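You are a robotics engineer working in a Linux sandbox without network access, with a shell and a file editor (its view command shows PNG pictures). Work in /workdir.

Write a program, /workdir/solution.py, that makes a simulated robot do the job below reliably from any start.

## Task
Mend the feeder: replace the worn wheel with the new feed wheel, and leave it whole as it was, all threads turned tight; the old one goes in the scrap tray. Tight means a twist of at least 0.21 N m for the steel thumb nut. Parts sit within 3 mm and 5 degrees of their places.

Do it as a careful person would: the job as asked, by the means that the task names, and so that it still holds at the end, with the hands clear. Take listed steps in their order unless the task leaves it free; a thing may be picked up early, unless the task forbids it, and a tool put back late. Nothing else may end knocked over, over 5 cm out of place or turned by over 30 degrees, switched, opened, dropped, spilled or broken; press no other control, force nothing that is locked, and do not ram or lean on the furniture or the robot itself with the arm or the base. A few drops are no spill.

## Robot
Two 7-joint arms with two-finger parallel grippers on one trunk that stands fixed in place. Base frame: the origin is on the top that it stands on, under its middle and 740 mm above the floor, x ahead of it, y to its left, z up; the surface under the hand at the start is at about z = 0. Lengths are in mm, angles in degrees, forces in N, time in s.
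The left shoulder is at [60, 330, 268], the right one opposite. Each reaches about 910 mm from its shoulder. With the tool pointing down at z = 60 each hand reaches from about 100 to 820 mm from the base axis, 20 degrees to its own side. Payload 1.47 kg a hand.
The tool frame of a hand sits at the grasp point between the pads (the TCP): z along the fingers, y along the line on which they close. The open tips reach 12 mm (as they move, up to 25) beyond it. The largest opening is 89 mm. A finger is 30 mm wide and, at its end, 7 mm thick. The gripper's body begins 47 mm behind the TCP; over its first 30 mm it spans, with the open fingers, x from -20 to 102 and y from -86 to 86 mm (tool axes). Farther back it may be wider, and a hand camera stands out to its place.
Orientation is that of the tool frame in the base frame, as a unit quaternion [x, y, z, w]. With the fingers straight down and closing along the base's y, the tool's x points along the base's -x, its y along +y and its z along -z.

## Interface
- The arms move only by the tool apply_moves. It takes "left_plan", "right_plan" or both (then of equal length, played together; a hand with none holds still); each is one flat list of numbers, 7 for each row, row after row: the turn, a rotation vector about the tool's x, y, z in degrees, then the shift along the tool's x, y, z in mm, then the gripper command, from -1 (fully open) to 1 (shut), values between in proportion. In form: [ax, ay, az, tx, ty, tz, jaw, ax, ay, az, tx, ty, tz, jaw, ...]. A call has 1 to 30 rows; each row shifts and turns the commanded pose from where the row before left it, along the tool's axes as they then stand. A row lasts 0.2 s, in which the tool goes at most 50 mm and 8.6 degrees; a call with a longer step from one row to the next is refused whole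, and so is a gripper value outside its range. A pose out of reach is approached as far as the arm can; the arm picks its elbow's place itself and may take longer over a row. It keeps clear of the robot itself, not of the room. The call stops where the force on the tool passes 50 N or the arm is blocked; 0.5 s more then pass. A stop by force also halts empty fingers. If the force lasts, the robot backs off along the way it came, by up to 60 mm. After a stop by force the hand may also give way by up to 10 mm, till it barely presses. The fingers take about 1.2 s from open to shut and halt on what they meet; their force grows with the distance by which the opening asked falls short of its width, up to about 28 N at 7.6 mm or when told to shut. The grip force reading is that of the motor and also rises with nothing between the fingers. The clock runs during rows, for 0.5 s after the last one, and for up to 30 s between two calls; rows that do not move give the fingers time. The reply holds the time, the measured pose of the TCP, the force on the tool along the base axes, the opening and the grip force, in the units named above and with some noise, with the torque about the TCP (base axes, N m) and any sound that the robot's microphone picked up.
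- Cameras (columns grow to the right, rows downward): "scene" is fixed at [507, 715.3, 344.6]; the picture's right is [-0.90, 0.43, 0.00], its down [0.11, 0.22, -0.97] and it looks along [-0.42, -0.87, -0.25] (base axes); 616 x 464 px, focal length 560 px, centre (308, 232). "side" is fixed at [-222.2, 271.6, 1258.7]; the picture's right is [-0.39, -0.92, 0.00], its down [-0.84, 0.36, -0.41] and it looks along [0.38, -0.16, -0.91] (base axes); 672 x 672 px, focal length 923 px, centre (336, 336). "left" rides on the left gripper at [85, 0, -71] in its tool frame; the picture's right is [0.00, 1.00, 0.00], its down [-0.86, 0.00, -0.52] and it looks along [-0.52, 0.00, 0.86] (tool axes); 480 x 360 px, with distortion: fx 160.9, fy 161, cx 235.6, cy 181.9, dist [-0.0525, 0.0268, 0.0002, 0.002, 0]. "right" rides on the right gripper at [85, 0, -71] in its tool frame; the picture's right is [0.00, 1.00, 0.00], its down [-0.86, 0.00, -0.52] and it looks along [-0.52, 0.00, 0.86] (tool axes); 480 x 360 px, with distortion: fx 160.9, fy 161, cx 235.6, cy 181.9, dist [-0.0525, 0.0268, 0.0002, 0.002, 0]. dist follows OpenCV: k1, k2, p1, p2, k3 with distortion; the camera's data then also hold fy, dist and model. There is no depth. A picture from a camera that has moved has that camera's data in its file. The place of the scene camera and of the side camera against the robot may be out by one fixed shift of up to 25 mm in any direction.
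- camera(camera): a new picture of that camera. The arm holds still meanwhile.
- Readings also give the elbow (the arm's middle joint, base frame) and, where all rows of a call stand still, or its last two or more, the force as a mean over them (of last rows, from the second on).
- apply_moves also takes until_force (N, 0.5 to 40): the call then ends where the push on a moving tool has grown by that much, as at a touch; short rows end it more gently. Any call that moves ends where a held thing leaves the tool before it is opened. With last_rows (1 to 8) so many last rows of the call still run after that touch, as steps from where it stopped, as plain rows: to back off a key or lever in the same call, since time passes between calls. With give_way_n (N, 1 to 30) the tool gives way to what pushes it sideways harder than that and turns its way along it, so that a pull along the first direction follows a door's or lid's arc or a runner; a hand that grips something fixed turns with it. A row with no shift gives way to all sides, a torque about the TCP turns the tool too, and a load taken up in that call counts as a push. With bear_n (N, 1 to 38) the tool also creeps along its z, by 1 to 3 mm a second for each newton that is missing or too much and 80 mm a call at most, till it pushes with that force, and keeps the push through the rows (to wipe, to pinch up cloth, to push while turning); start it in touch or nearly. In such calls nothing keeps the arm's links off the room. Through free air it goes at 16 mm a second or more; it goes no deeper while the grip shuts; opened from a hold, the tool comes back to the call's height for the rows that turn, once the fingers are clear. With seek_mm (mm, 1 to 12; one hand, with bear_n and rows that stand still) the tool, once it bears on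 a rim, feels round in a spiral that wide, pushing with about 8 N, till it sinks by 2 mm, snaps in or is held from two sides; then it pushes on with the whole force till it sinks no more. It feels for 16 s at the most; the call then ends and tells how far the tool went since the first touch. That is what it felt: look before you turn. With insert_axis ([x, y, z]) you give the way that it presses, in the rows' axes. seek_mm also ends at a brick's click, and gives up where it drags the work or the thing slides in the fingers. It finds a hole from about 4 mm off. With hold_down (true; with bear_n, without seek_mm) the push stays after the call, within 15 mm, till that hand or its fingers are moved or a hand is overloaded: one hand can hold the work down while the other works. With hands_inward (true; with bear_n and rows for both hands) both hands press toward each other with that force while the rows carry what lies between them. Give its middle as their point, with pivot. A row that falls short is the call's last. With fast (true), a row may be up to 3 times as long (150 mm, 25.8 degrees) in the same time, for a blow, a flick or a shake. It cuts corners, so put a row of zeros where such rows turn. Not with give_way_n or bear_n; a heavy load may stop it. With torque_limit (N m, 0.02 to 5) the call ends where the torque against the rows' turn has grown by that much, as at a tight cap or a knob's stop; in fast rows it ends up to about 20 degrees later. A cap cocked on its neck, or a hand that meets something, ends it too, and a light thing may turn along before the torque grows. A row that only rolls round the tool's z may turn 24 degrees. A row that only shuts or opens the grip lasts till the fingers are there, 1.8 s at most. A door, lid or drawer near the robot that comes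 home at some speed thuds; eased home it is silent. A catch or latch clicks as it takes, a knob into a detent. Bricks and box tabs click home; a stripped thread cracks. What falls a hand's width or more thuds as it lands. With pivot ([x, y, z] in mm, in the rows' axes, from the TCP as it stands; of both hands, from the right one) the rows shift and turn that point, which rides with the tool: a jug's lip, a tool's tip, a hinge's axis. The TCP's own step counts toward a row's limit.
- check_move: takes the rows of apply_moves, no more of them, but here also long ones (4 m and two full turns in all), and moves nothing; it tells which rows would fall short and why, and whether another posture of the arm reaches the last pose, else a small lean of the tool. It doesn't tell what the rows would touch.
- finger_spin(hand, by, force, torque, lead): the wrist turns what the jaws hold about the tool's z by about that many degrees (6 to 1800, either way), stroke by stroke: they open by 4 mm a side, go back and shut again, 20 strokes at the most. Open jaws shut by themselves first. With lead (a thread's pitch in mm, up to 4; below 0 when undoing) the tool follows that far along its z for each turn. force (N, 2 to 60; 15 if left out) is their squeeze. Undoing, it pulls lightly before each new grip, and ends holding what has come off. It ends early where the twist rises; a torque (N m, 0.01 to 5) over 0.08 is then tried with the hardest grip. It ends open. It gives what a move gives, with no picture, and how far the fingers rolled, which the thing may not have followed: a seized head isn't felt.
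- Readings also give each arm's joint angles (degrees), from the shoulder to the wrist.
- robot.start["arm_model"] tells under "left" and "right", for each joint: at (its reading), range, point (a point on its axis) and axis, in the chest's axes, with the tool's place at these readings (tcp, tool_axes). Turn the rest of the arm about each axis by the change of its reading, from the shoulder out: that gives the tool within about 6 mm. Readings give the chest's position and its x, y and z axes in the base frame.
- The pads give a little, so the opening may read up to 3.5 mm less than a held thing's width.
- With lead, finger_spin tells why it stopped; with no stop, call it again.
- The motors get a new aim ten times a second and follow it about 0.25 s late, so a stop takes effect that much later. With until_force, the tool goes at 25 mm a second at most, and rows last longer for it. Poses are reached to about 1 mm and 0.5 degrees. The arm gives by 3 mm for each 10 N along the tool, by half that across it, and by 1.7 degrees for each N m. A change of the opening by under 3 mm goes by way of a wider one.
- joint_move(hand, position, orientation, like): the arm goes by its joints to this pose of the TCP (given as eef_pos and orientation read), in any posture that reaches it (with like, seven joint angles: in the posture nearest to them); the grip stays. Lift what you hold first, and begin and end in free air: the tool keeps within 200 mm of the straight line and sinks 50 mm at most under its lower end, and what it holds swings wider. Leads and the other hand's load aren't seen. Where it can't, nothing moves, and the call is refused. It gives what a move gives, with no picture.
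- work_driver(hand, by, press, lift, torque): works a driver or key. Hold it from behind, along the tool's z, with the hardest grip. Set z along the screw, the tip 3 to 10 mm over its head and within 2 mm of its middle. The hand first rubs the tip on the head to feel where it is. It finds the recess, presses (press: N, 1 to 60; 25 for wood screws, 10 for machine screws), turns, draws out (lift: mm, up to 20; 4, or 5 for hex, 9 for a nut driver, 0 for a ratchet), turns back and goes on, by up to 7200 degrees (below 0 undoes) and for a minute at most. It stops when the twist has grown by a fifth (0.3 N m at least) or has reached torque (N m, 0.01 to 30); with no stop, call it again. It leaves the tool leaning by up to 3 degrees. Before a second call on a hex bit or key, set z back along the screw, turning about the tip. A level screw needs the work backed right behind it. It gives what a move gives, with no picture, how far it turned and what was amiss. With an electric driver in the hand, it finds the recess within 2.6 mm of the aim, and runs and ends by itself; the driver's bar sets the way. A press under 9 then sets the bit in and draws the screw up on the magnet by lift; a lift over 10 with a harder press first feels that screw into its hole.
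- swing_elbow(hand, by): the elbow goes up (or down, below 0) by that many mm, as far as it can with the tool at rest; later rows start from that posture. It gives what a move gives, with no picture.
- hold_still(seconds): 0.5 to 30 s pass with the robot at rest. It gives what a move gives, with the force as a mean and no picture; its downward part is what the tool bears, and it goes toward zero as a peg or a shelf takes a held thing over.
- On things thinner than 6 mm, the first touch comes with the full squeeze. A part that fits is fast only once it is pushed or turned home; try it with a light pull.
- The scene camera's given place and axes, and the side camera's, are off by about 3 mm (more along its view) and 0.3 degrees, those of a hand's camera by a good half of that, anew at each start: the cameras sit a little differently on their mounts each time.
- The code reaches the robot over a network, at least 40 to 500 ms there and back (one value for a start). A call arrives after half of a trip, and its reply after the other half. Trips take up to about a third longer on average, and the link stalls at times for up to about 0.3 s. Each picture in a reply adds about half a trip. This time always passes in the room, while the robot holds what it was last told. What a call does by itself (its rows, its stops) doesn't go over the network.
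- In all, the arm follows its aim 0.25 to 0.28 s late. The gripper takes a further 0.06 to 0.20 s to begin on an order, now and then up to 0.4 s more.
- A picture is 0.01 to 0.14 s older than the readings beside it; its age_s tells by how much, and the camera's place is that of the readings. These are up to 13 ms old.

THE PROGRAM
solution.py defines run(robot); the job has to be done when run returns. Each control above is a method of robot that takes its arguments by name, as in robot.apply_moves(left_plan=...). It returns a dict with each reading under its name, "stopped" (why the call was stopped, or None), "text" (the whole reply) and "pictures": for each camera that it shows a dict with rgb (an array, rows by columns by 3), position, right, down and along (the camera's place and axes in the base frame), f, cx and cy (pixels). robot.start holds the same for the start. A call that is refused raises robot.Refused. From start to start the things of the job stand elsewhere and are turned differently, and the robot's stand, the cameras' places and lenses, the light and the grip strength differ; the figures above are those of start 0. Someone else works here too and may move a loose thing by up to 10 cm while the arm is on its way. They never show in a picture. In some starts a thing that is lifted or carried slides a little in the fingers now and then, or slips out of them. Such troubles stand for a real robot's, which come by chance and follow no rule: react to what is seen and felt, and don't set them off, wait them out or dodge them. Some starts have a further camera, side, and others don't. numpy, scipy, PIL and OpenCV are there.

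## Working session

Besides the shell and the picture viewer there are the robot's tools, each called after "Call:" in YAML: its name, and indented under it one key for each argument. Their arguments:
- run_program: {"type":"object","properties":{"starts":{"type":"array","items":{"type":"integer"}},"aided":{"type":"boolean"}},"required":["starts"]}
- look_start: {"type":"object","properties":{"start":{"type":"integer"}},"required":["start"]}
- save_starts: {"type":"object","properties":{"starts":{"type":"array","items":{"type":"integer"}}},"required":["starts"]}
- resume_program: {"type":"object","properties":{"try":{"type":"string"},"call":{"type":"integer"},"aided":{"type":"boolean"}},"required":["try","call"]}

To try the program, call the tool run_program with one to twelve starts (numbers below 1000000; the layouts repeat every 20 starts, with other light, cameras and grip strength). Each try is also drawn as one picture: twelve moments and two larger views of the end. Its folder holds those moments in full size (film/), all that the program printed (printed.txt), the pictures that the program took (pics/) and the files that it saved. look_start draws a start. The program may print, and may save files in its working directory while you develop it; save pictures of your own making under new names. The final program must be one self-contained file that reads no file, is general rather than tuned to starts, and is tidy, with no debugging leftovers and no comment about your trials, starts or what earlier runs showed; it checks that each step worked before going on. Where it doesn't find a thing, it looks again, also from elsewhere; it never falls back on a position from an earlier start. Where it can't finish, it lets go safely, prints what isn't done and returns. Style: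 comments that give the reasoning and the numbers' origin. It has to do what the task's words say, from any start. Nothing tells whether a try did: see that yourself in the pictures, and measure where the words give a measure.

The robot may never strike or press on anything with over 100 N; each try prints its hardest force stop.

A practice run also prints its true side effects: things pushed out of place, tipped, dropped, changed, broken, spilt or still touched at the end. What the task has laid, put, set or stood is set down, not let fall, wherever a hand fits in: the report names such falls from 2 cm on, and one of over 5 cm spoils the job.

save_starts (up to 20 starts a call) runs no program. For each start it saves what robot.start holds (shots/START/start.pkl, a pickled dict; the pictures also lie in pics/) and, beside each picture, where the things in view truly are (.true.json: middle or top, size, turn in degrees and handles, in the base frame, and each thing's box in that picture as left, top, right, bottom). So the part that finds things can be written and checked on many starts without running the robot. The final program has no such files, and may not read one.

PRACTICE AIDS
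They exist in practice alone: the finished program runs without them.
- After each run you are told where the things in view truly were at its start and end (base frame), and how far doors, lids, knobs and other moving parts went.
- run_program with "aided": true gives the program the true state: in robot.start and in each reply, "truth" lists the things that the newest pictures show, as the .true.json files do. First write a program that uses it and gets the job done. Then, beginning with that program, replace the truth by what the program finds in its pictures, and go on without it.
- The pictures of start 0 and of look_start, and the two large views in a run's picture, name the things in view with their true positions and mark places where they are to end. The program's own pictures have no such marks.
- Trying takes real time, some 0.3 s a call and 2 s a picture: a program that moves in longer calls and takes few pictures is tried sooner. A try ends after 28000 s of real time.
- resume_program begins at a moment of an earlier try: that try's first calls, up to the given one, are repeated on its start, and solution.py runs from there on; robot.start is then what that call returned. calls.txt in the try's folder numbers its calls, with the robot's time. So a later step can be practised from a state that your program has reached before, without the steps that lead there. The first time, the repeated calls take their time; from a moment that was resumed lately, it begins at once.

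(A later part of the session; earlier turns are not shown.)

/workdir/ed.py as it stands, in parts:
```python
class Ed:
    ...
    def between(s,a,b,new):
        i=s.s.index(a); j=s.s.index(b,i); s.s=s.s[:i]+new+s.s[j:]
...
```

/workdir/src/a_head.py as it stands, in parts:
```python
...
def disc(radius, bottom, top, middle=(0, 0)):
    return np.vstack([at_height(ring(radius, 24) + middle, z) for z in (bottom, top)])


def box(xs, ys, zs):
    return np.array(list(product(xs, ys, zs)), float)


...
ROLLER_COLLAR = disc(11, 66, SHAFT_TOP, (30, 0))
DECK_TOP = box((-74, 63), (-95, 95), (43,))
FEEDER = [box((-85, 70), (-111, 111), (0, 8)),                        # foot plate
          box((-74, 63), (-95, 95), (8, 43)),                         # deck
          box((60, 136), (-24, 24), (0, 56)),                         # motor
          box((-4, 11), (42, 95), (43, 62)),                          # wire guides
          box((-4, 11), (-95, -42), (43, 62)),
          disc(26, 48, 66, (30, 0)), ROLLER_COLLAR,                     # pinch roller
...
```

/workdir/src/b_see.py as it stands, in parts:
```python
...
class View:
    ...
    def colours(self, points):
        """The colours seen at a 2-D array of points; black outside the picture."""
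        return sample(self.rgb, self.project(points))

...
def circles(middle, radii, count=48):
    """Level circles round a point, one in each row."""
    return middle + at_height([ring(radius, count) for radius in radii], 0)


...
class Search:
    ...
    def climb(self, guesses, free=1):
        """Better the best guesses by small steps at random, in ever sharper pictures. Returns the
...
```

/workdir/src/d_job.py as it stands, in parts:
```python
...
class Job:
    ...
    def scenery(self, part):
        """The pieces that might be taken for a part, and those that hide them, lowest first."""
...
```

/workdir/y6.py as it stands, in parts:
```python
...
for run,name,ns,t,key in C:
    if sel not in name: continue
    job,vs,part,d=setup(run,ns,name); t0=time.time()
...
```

View /workdir/v/a.png

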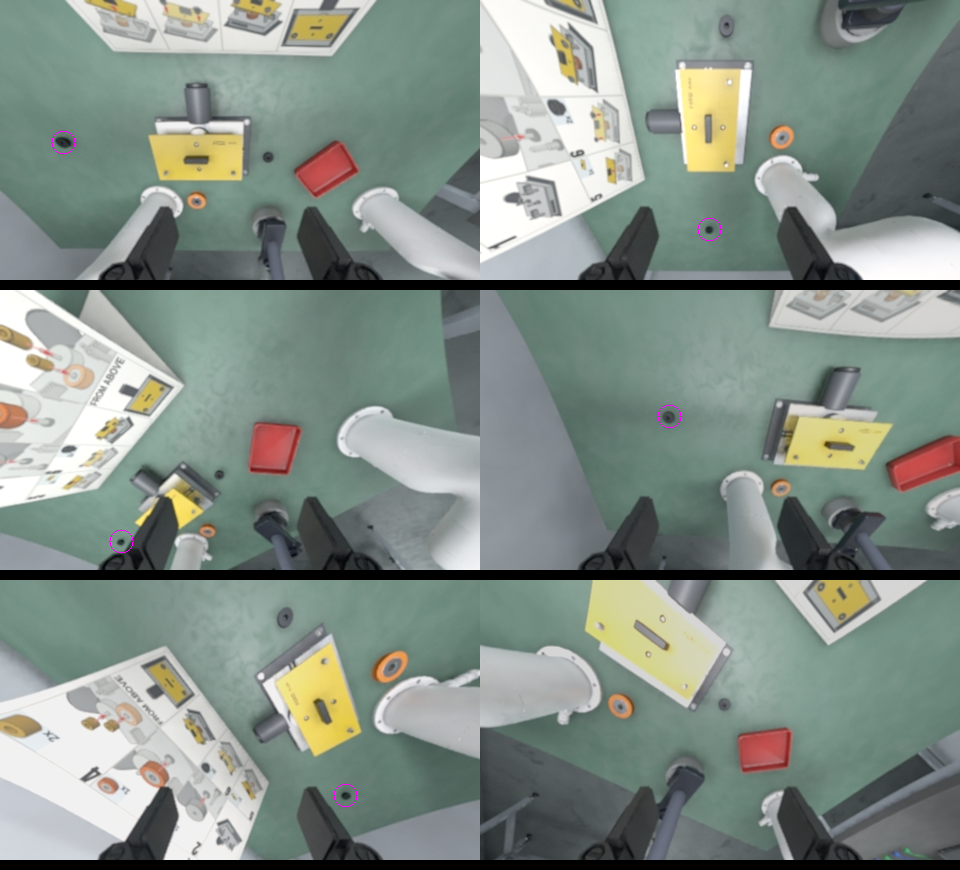

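```bash
cd /workdir && cat > e31.py <<'E'
from ed import Ed
with Ed('b_see.py') as e:
    e("""            blank[195:, :190] = blank[195:, 285:] = 1   # the wide open fingers
""", """            cv2.fillPoly(blank, OPEN_FINGERS, 1.)
""")
    e("""class View:
""", """# Where the wide open fingers are in the hand camera's picture.
OPEN_FINGERS = np.int32([[(155, 195), (190, 195), (190, 285), (70, 285)],
                         [(325, 195), (288, 195), (288, 285), (410, 285)]])


class View:
""")
    e("""        return self.climb(np.array([(*near[:2], z, yaw, pitch, 0) for yaw in range(0, 360, 15)]), (1, 1, 0, 1, 0, 0))
""", """        guesses = np.array([(*near[:2], z, yaw, pitch, 0) for yaw in range(0, 360, 15)])
        score, pose = self.climb(guesses, (1, 1, 0, 1, 0, 0))
        if part.colour == 'brass' and pitch == 0:
            # Its silhouette is much the same in any attitude, but only upright it shows its dark bore.
            greys = [view.colours(pose(circles((0, 0, part.top), (1, 7.5)))).mean((1, 2)) for view in self.views]
            score += .15 * np.mean([bore < .7 * face for bore, face in greys]) - .05
        return score, pose
""")
with Ed('d_job.py') as e:
    e.between("    def scenery(self, part):", "    def likeliest_pose", '''    def scenery(self, part):
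        """The pieces that might be taken for a part, and those that hide them, lowest first."""
        others = [other for other in self.parts if other.placed and (other.radius == part.radius or part.is_nut)]
        pieces = [(self.feeder(ROLLER_COLLAR), True)]
        pieces += [(other.pose(piece), piece is not self.cover.solid[0]) for other in others for piece in other.solid]
        if part.is_nut:
            # In the shade anything looks black, except for the cover's plate and the deck.
            pieces += [(piece, True) for piece in (*MAST, *map(self.feeder, FEEDER))] + [(self.feeder(DECK_TOP), False)]
        return sorted(pieces, key=lambda piece: piece[0][:, 2].max())

''')
with Ed('a_head.py') as e:
    e("""ROBOT = [disc(50, 0, 115), box((0, 78), (-36, 36), (0, 115)),
         *(disc(r, 0, top, (60, y)) for y in (330, -330) for r, top in ((65, 16), (52, 115)))]
""", """MAST = [disc(50, 0, 115), box((0, 78), (-36, 36), (0, 115))]
ROBOT = MAST + [disc(r, 0, top, (60, y)) for y in (330, -330) for r, top in ((65, 16), (52, 115))]
""")
E
python3 e31.py && ./mk.sh && sed -i 's/if sel not in name: continue/if not name.endswith(sel): continue/' y6.py && (python3 y6.py nut > v/o1.txt &  python3 y6.py collar > v/o2.txt; python3 y6.py collar v/cases.pkl >> v/o2.txt;  python3 y6.py wheel v/cases.pkl > v/o3.txt; wait); cat v/o1.txt v/o2.txt v/o3.txt | cut -c1-130
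```

```text
1534 solution.py
25 60 mb nut 6 4 far [ 25 -34   8] 180 | 0.16 t50 [ 338.8 -514.     3.1] 5s 0.26 158 [((0.13), 0, 0), ((0.16), 50, -1), ((0.14), 9
25 60 mb nut 10 6 far [ 25 -34   8] 180 | 0.08 t113 [-94.7  48.  112.8] 9s 0.28 113 [((0.0), 0, 0), ((0.0), 50, -1), ((0.0), 90, -
25 60 mb nut 16 4 far [ 25 -34   8] 180 | 0.18 t90 [407.9 -38.9   4.8] 5s 0.31 70 [((0.14), 0, 0), ((0.17), 50, -1), ((0.18), 90, 
25 60 mb nut 24 4 far [ 25 -34   8] 180 | 0.19 t90 [594.1 -79.1   4.8] 5s 0.2 64 [((0.18), 0, 0), ((0.19), 50, -1), ((0.19), 90, -
25 60 mb nut 96 4 far [ 25 -34   8] 180 | 0.22 t50 [486.5 -67.6   3.1] 6s 0.2 80 [((0.15), 0, 0), ((0.22), 50, -1), ((0.19), 90, -
25 63 mb nut 6 4  [190 -47   8] 180 | 0.67 t180 [-0.9  1.4  0. ] 5s 0.73 3 [((0.34), 0, 0), ((0.46), 50, -1), ((0.38), 90, -1), ((
25 63 mb nut 10 4  [263 262  13] 90 | 0.58 t90 [-0.1  1.5 -0.2] 6s 0.6 93 [((0.42), 0, 0), ((0.44), 50, -1), ((0.58), 90, -1), ((0
25 63 mb nut 14 4  [229 -25  11] 50 | 0.62 t50 [-0.2  1.2  0.1] 4s 0.7 48 [((0.58), 0, 0), ((0.62), 50, -1), ((0.5), 90, -1), ((0.
25 63 mb nut 18 4  [230 -26   8] 0 | 0.73 t0 [-0.6  0.1  0. ] 5s 0.75 172 [((0.73), 0, 0), ((0.6), 50, -1), ((0.5), 90, -1), ((0.5
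25 63 mb nut 107 4  [190 -94   8] 0 | 0.70 t0 [ 0.5 -0.3  0. ] 6s 0.72 173 [((0.7), 0, 0), ((0.57), 50, -1), ((0.53), 90, -1), ((0
25 66 mb nut 7 4 far [254 531   8] 0 | 0.27 t0 [ 1.  -1.2  0. ] 6s 0.28 175 [((0.27), 0, 0), ((0.25), 50, -1), ((0.26), 90, -1), (
25 66 mb nut 11 4 far [254 531   8] 0 | 0.24 t50 [-432.1 -297.6    3.1] 6s 0.27 138 [((0.2), 0, 0), ((0.24), 50, -1), ((0.22), 90,
25 66 mb nut 15 4 far [254 531   8] 0 | 0.19 t90 [-457.  -290.5    4.8] 6s 0.28 162 [((0.14), 0, 0), ((0.17), 50, -1), ((0.19), 90
25 66 mb nut 19 6 far [254 531   8] 0 | 0.28 t50 [-435.4 -777.8    3.1] 9s 0.3 50 [((0.25), 0, 0), ((0.28), 50, -1), ((0.27), 90, 
25 66 mb nut 25 4 far [254 531   8] 0 | 0.30 t0 [ 1.1 -0.2  0. ] 7s 0.35 59 [((0.3), 0, 0), ((0.29), 50, -1), ((0.24), 90, -1), ((
25 66 mb nut 29 4 far [254 531   8] 0 | 0.40 t0 [ 1.2 -1.2  0. ] 6s 0.44 4 [((0.4), 0, 0), ((0.33), 50, -1), ((0.31), 90, -1), ((0
25 66 mb nut 37 4 far [254 531   8] 0 | 0.24 t90 [ 214.3 -514.7    4.8] 5s 0.26 75 [((0.11), 0, 0), ((0.17), 50, -1), ((0.24), 90,
25 66 mb nut 47 4 far [254 531   8] 0 | 0.20 t90 [-437.5 -343.2    4.8] 4s 0.26 112 [((0.15), 0, 0), ((0.16), 50, -1), ((0.2), 90,
25 66 mb nut 59 4 far [254 531   8] 0 | 0.22 t180 [2.1 4.9 0. ] 4s 0.25 50 [((0.21), 0, 0), ((0.21), 50, -1), ((0.18), 90, -1), ((
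25 71 mb nut 6 4 far [ 54 102   8] 180 | 0.59 t180 [ 0.7 -0.8  0. ] 5s 0.63 169 [((0.39), 0, 0), ((0.43), 50, -1), ((0.4), 90, -1)
25 71 mb nut 10 4  [ 54 102   8] 180 | 0.69 t180 [ 0.4 -0.6  0. ] 5s 0.73 171 [((0.44), 0, 0), ((0.53), 50, -1), ((0.41), 90, -1),
25 71 mb nut 14 4  [186 181   8] 0 | 0.66 t0 [-0.2 -1.5  0. ] 6s 0.7 10 [((0.66), 0, 0), ((0.55), 50, -1), ((0.5), 90, -1), ((0.53
25 71 mb nut 22 4  [226 -28   8] 0 | 0.63 t0 [ 0.3 -0.9  0. ] 6s 0.66 7 [((0.63), 0, 0), ((0.51), 50, -1), ((0.43), 90, -1), ((0.5
25 73 mb nut 6 4  [133 -23   8] 0 | 0.72 t0 [-0.2 -0.2  0. ] 6s 0.76 3 [((0.72), 0, 0), ((0.58), 50, -1), ((0.58), 90, -1), ((0.61
25 73 mb nut 10 4 far [ 75 288   8] 0 | 0.30 t127 [ 275.7 -179.3   53.1] 6s 0.5 127 [((0.05), 0, 0), ((0.11), 50, -1), ((0.16), 90
25 73 mb nut 14 4 far [ 75 288   8] 0 | 0.33 t50 [ 1.  -4.2  3.1] 6s 0.35 129 [((0.21), 0, 0), ((0.33), 50, -1), ((0.21), 90, -1),
25 73 mb nut 18 6 far [ 75 288   8] 0 | 0.24 t50 [-300.9   60.5    3.1] 9s 0.29 144 [((0.21), 0, 0), ((0.24), 50, -1), ((0.23), 90
25 73 mb nut 40 4 far [ 75 288   8] 0 | 0.28 t50 [ 1.7 -3.7  3.1] 6s 0.31 122 [((0.23), 0, 0), ((0.28), 50, -1), ((0.27), 90, -1),
25 73 mb nut 122 4 far [ 75 288   8] 0 | 0.18 t180 [-310.4 -172.9    0. ] 6s 0.23 25 [((0.16), 0, 0), ((0.18), 50, -1), ((0.12), 9
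25 74 mb nut 7 4  [307 416   8] 0 | 0.76 t0 [-0.3  0.6  0. ] 6s 0.79 3 [((0.76), 0, 0), ((0.62), 50, -1), ((0.54), 90, -1), ((0.64
25 76 mb nut 6 4 far [ 99 266   8] 0 | 0.43 t0 [ 0.  -0.7  0. ] 6s 0.47 172 [((0.43), 0, 0), ((0.33), 50, -1), ((0.36), 90, -1), (
25 76 mb nut 10 4  [ 99 266   8] 0 | 0.65 t0 [-0.2  0.2  0. ] 6s 0.69 176 [((0.65), 0, 0), ((0.52), 50, -1), ((0.51), 90, -1), ((0
25 76 mb nut 14 4 far [-36  66   8] 0 | 0.41 t0 [2.7 0.8 0. ] 6s 0.48 61 [((0.41), 0, 0), ((0.41), 50, -1), ((0.36), 90, -1), ((0.
25 76 mb nut 18 6 far [-36  66   8] 0 | 0.55 t180 [-3.4 -1.4  0. ] 7s 0.56 9 [((0.54), 0, 0), ((0.51), 50, -1), ((0.52), 90, -1), 
25 76 mb nut 24 4  [-36  66   8] 0 | 0.52 t180 [-1.8 -1.2 -0. ] 6s 0.56 9 [((0.49), 0, 0), ((0.46), 50, -1), ((0.51), 90, -1), ((0
25 77 mb nut 7 4  [369 254  13] 90 | 0.51 t95 [ 0.9  0.2 -3.4] 6s 0.59 95 [((0.41), 0, 0), ((0.42), 50, -1), ((0.5), 90, -1), ((0.
25 77 mb nut 11 4  [349 292   8] 0 | 0.69 t0 [ 1.2 -0.6  0. ] 6s 0.76 162 [((0.69), 0, 0), ((0.57), 50, -1), ((0.51), 90, -1), ((0
25 77 mb nut 39 4 far [483 104  12] 61 | 0.36 t50 [ 0.8 -1.2 -0.9] 6s 0.39 59 [((0.27), 0, 0), ((0.36), 50, -1), ((0.3), 90, -1), 
25 77 mb nut 43 4  [483 104  12] 61 | 0.50 t50 [ 1.2 -0.7 -0.9] 6s 0.55 57 [((0.48), 0, 0), ((0.5), 50, -1), ((0.38), 90, -1), ((0
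25 77 mb nut 51 4  [488 108  11] 50 | 0.56 t50 [ 0.9 -0.2  0.1] 6s 0.6 46 [((0.52), 0, 0), ((0.56), 50, -1), ((0.41), 90, -1), ((0
25 77 mb nut 55 4  [493 113  11] 50 | 0.65 t50 [1.  0.1 0.1] 6s 0.7 45 [((0.58), 0, 0), ((0.65), 50, -1), ((0.47), 90, -1), ((0.53
25 63 collar 28 4 far [258 289  10] 90 | 0.74 t90 [ 0.1 -0.3 -0.2] 3s 0.73 78 [((0.63), 0, 0), ((0.74), 90, -1)]
25 63 collar 32 4  [258 289  10] 90 | 0.77 t90 [ 0.3  1.1 -0.2] 3s 0.78 89 [((0.62), 0, 0), ((0.77), 90, -1)]
25 63 collar 36 4  [170 513   9] 0 | 0.84 t0 [-0.1  0.7 -0.5] 4s 0.79 168 [((0.84), 0, 0), ((0.77), 90, -1)]
25 63 collar 40 4  [259 215  10] 90 | 0.79 t90 [ 0.7  0.5 -0.2] 3s 0.8 89 [((0.6), 0, 0), ((0.79), 90, -1)]
25 63 collar 44 4  [262 214   9] 0 | 0.84 t0 [-0.4  1.5 -0.5] 3s 0.82 14 [((0.84), 0, 0), ((0.75), 90, -1)]
25 74 collar 12 4  [243 182  53] 0 | 0.87 t0 [-0.5  0.8 -1.5] 3s 0.8 171 [((0.87), 0, 43), ((0.75), 90, 42)]
25 74 collar 16 4  [250 183  53] 0 | 0.86 t0 [-0.7  0.6 -1.5] 3s 0.78 25 [((0.86), 0, 43), ((0.76), 90, 42)]
25 74 collar 20 4  [253 185  53] 0 | 0.85 t0 [-0.6  0.1 -1.5] 3s 0.78 154 [((0.85), 0, 43), ((0.76), 90, 42)]
25 74 collar 28 4  [186  79   9] 0 | 0.89 t0 [-1.1  0.8 -0.5] 3s 0.83 11 [((0.89), 0, 0), ((0.77), 90, -1)]
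25 76 collar 45 4  [319 180  75] 0 | 0.69 t0 [ 0.4  0.8 -0.5] 4s 0.74 179 [((0.69), 0, 66), ((0.6), 90, 65)]
25 77 collar 16 4  [454 255   9] 0 | 0.83 t0 [ 0.6  0.7 -0.5] 4s 0.76 5 [((0.83), 0, 0), ((0.65), 90, -1)]
21 46 collar 9 3  [255 147  54] 90 | 0.64 t90 [ 0.2 -0.7 -1.2] 3s 0.67 85 [((0.47), 0, 43), ((0.64), 90, 42)]
22 61 collar 179 3 far [304 460  10] 90 | 0.53 t90 [ 2.   0.8 -0.2] 3s 0.55 104 [((0.43), 0, 0), ((0.53), 90, -1)]
22 61 collar 182 3  [304 460  10] 90 | 0.77 t90 [ 0.9  0.8 -0.2] 2s 0.78 91 [((0.59), 0, 0), ((0.77), 90, -1)]
22 61 collar 185 3  [307 337   9] 0 | 0.73 t0 [ 0.4  1.7 -0.5] 3s 0.63 172 [((0.73), 0, 0), ((0.48), 90, -1)]
22 61 collar 188 3  [310 338  10] 90 | 0.77 t90 [ 0.4  0.3 -0.2] 3s 0.79 97 [((0.67), 0, 0), ((0.77), 90, -1)]
22 61 collar 191 3  [306 341   9] 0 | 0.72 t0 [ 0.4  1.2 -0.5] 3s 0.64 171 [((0.72), 0, 0), ((0.49), 90, -1)]
22 61 collar 200 3  [311 330  10] 90 | 0.78 t90 [ 0.4  0.5 -0.2] 3s 0.8 97 [((0.67), 0, 0), ((0.78), 90, -1)]
22 61 collar 203 3  [304 341   9] 0 | 0.73 t0 [ 0.4  1.3 -0.5] 3s 0.64 172 [((0.73), 0, 0), ((0.51), 90, -1)]
22 61 collar 206 3  [302 337  10] 90 | 0.80 t90 [ 0.5 -0.1 -0.2] 3s 0.81 86 [((0.69), 0, 0), ((0.8), 90, -1)]
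22 61 collar 212 3  [275 393   9] 0 | 0.88 t0 [-0.2  1.  -0.5] 3s 0.8 170 [((0.88), 0, 0), ((0.68), 90, -1)]
22 61 collar 217 3  [326 138  54] 90 | 0.70 t90 [-0.   0.7 -1.2] 3s 0.7 88 [((0.49), 0, 43), ((0.7), 90, 42)]
22 62 collar 159 3 far None None | 0.36 t79 [153. 211.  81.] 1s 0.44 79 []
22 62 collar 162 3  [170 130  75] 0 | 0.38 t90 [ 48.   88.6 -22.2] 3s 0.43 138 [((0.26), 0, 43), ((0.38), 90, 42)]
22 64 collar 129 3  [195  91   9] 180 | 0.66 t0 [-1.  -0.1 -0.5] 4s 0.63 17 [((0.66), 0, 0), ((0.53), 90, -1), ((0.6), 0, 8), ((0.
22 68 collar 112 3 far [347 -77  10] 90 | 0.48 t90 [ 0.6  0.3 -0.2] 2s 0.52 81 [((0.34), 0, 0), ((0.48), 90, -1)]
22 68 collar 115 3  [347 -77  10] 90 | 0.77 t90 [ 0.1 -0.2 -0.2] 3s 0.78 93 [((0.63), 0, 0), ((0.77), 90, -1)]
22 68 collar 118 3  [179  96   9] 180 | 0.89 t0 [-0.4 -0.2 -0.5] 3s 0.83 7 [((0.89), 0, 0), ((0.65), 90, -1)]
22 68 collar 123 3  [320  80  75] 180 | 0.66 t2 [-0.  -0.4  4.4] 3s 0.74 2 [((0.59), 0, 66), ((0.52), 90, 65)]
22 68 collar 129 3  [199  94   9] 180 | 0.88 t0 [-0.1  0.1 -0.5] 3s 0.82 175 [((0.88), 0, 0), ((0.65), 90, -1)]
22 68 collar 132 3  [179 100  10] 90 | 0.79 t90 [-1.1 -1.2 -0.2] 3s 0.79 89 [((0.58), 0, 0), ((0.79), 90, -1)]
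22 68 collar 135 3  [200  92   9] 180 | 0.89 t0 [-0.7  0.1 -0.5] 3s 0.82 6 [((0.89), 0, 0), ((0.65), 90, -1)]
22 68 collar 138 3  [365 -87  10] 90 | 0.78 t90 [-0.5 -0.9 -0.2] 2s 0.8 95 [((0.67), 0, 0), ((0.78), 90, -1)]
22 68 collar 141 3  [202 110   9] 180 | 0.90 t0 [-0.6 -0.2 -0.5] 3s 0.84 177 [((0.9), 0, 0), ((0.67), 90, -1)]
22 68 collar 144 3  [364 -86  10] 90 | 0.79 t90 [-0.4 -0.1 -0.2] 2s 0.81 97 [((0.69), 0, 0), ((0.79), 90, -1)]
21 43  wheel 10 3  [263 517   9] 0 | 0.75 t0 [-1.6  0.2  0. ] 2s 0.77 172 [((0.75), 0, 0), ((0.27), 90, -1)]
21 53  wheel 10 3  [ 305 -127    9] 0 | 0.70 t0 [ 0.6 -0.5  0. ] 2s 0.72 2 [((0.7), 0, 0), ((0.26), 90, -1)]
21 53  wheel 13 3  [ 260 -143    9] 0 | 0.67 t0 [ 0.1 -0.   0. ] 2s 0.71 169 [((0.67), 0, 0), ((0.28), 90, -1)]
22 61  wheel 220 3  [271 179  72] 7 | 0.68 t176 [0.5 0.3 0. ] 2s 0.76 176 [((0.59), 0, 66), ((0.2), 90, 65)]
22 61  wheel 226 3  [251 160  70] 90 | 0.55 t90 [ 0.2  0.9 -2.2] 3s 0.57 91 [((0.2), 0, 43), ((0.55), 90, 42)]
22 61  wheel 247 3  [318 356   9] 180 | 0.73 t0 [0.3 0.1 0. ] 3s 0.75 5 [((0.73), 0, 0), ((0.26), 90, -1)]
22 61  wheel 252 3  [122 141   9] 180 | 0.76 t0 [-0.1  0.   0. ] 3s 0.79 179 [((0.76), 0, 0), ((0.38), 90, -1)]
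22 61  wheel 257 3  [294  58  13] 10 | 0.64 t0 [0.9 1.2 4. ] 4s 0.66 27 [((0.49), 0, 0), ((0.32), 90, -1), ((0.64), 0, 8), ((0.31)
22 61  wheel 260 3  [291   3   9] 0 | 0.77 t0 [ 0.6 -0.1  0. ] 3s 0.78 179 [((0.77), 0, 0), ((0.34), 90, -1)]
22 61  wheel 265 3  [271 180  72] 5 | 0.73 t177 [0.2 0.7 0.5] 3s 0.81 177 [((0.7), 0, 66), ((0.24), 90, 65)]
22 62  wheel 213 3  [170 130  57] 0 | 0.05 t90 [254.3  22.1 -32.2] 3s 0.08 130 [((0.05), 0, 0), ((0.05), 90, -1)]
22 62  wheel 219 3 far [170 130  57] 0 | 0.07 t90 [ 131.2 -117.4  -32.2] 3s 0.1 104 [((0.02), 0, 0), ((0.07), 90, -1)]
22 62  wheel 261 3  [ 81 138   9] 180 | 0.74 t0 [-1.2 -0.8  0. ] 4s 0.79 7 [((0.74), 0, 0), ((0.35), 90, -1), ((0.65), 0, 8), ((0.
22 64  wheel 132 3  [192 141  13] 171 | 0.52 t31 [-0.1 -0.1  7.3] 4s 0.6 31 [((0.41), 0, 0), ((0.29), 90, -1), ((0.51), 0, 8), ((0
22 64  wheel 137 3  [314  88  74] 3 | 0.75 t0 [ 0.5 -0.5  1. ] 4s 0.76 4 [((0.58), 0, 62), ((0.27), 90, 61), ((0.75), 0, 66), ((0.
22 64  wheel 140 3  [365 306   9] 0 | 0.73 t0 [ 0.4 -0.4  0. ] 3s 0.8 2 [((0.73), 0, 0), ((0.34), 90, -1)]
22 68  wheel 147 3  [323  53  70] 90 | 0.59 t90 [-0.7 -0.  -2.2] 3s 0.63 92 [((0.17), 0, 43), ((0.59), 90, 42)]
22 68  wheel 188 3  [239 142  12] 172 | 0.56 t0 [ 0.7 -1.7  5. ] 4s 0.63 29 [((0.52), 0, 0), ((0.35), 90, -1), ((0.56), 0, 8), ((0
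23 46  wheel 18 3  [332 -84   9] 0 | 0.76 t0 [-0.2 -1.2  0. ] 3s 0.78 2 [((0.76), 0, 0), ((0.34), 90, -1)]
23 56  wheel 10 3  [320 180  57] 0 | 0.46 t5 [-0.6 -0.4  1.8] 3s 0.54 5 [((0.33), 0, 43), ((0.24), 90, 42)]
23 56  wheel 25 3 far [320 180  57] 0 | 0.22 t0 [ 2.   4.6 -5. ] 3s 0.23 179 [((0.22), 0, 43), ((0.17), 90, 42)]
```

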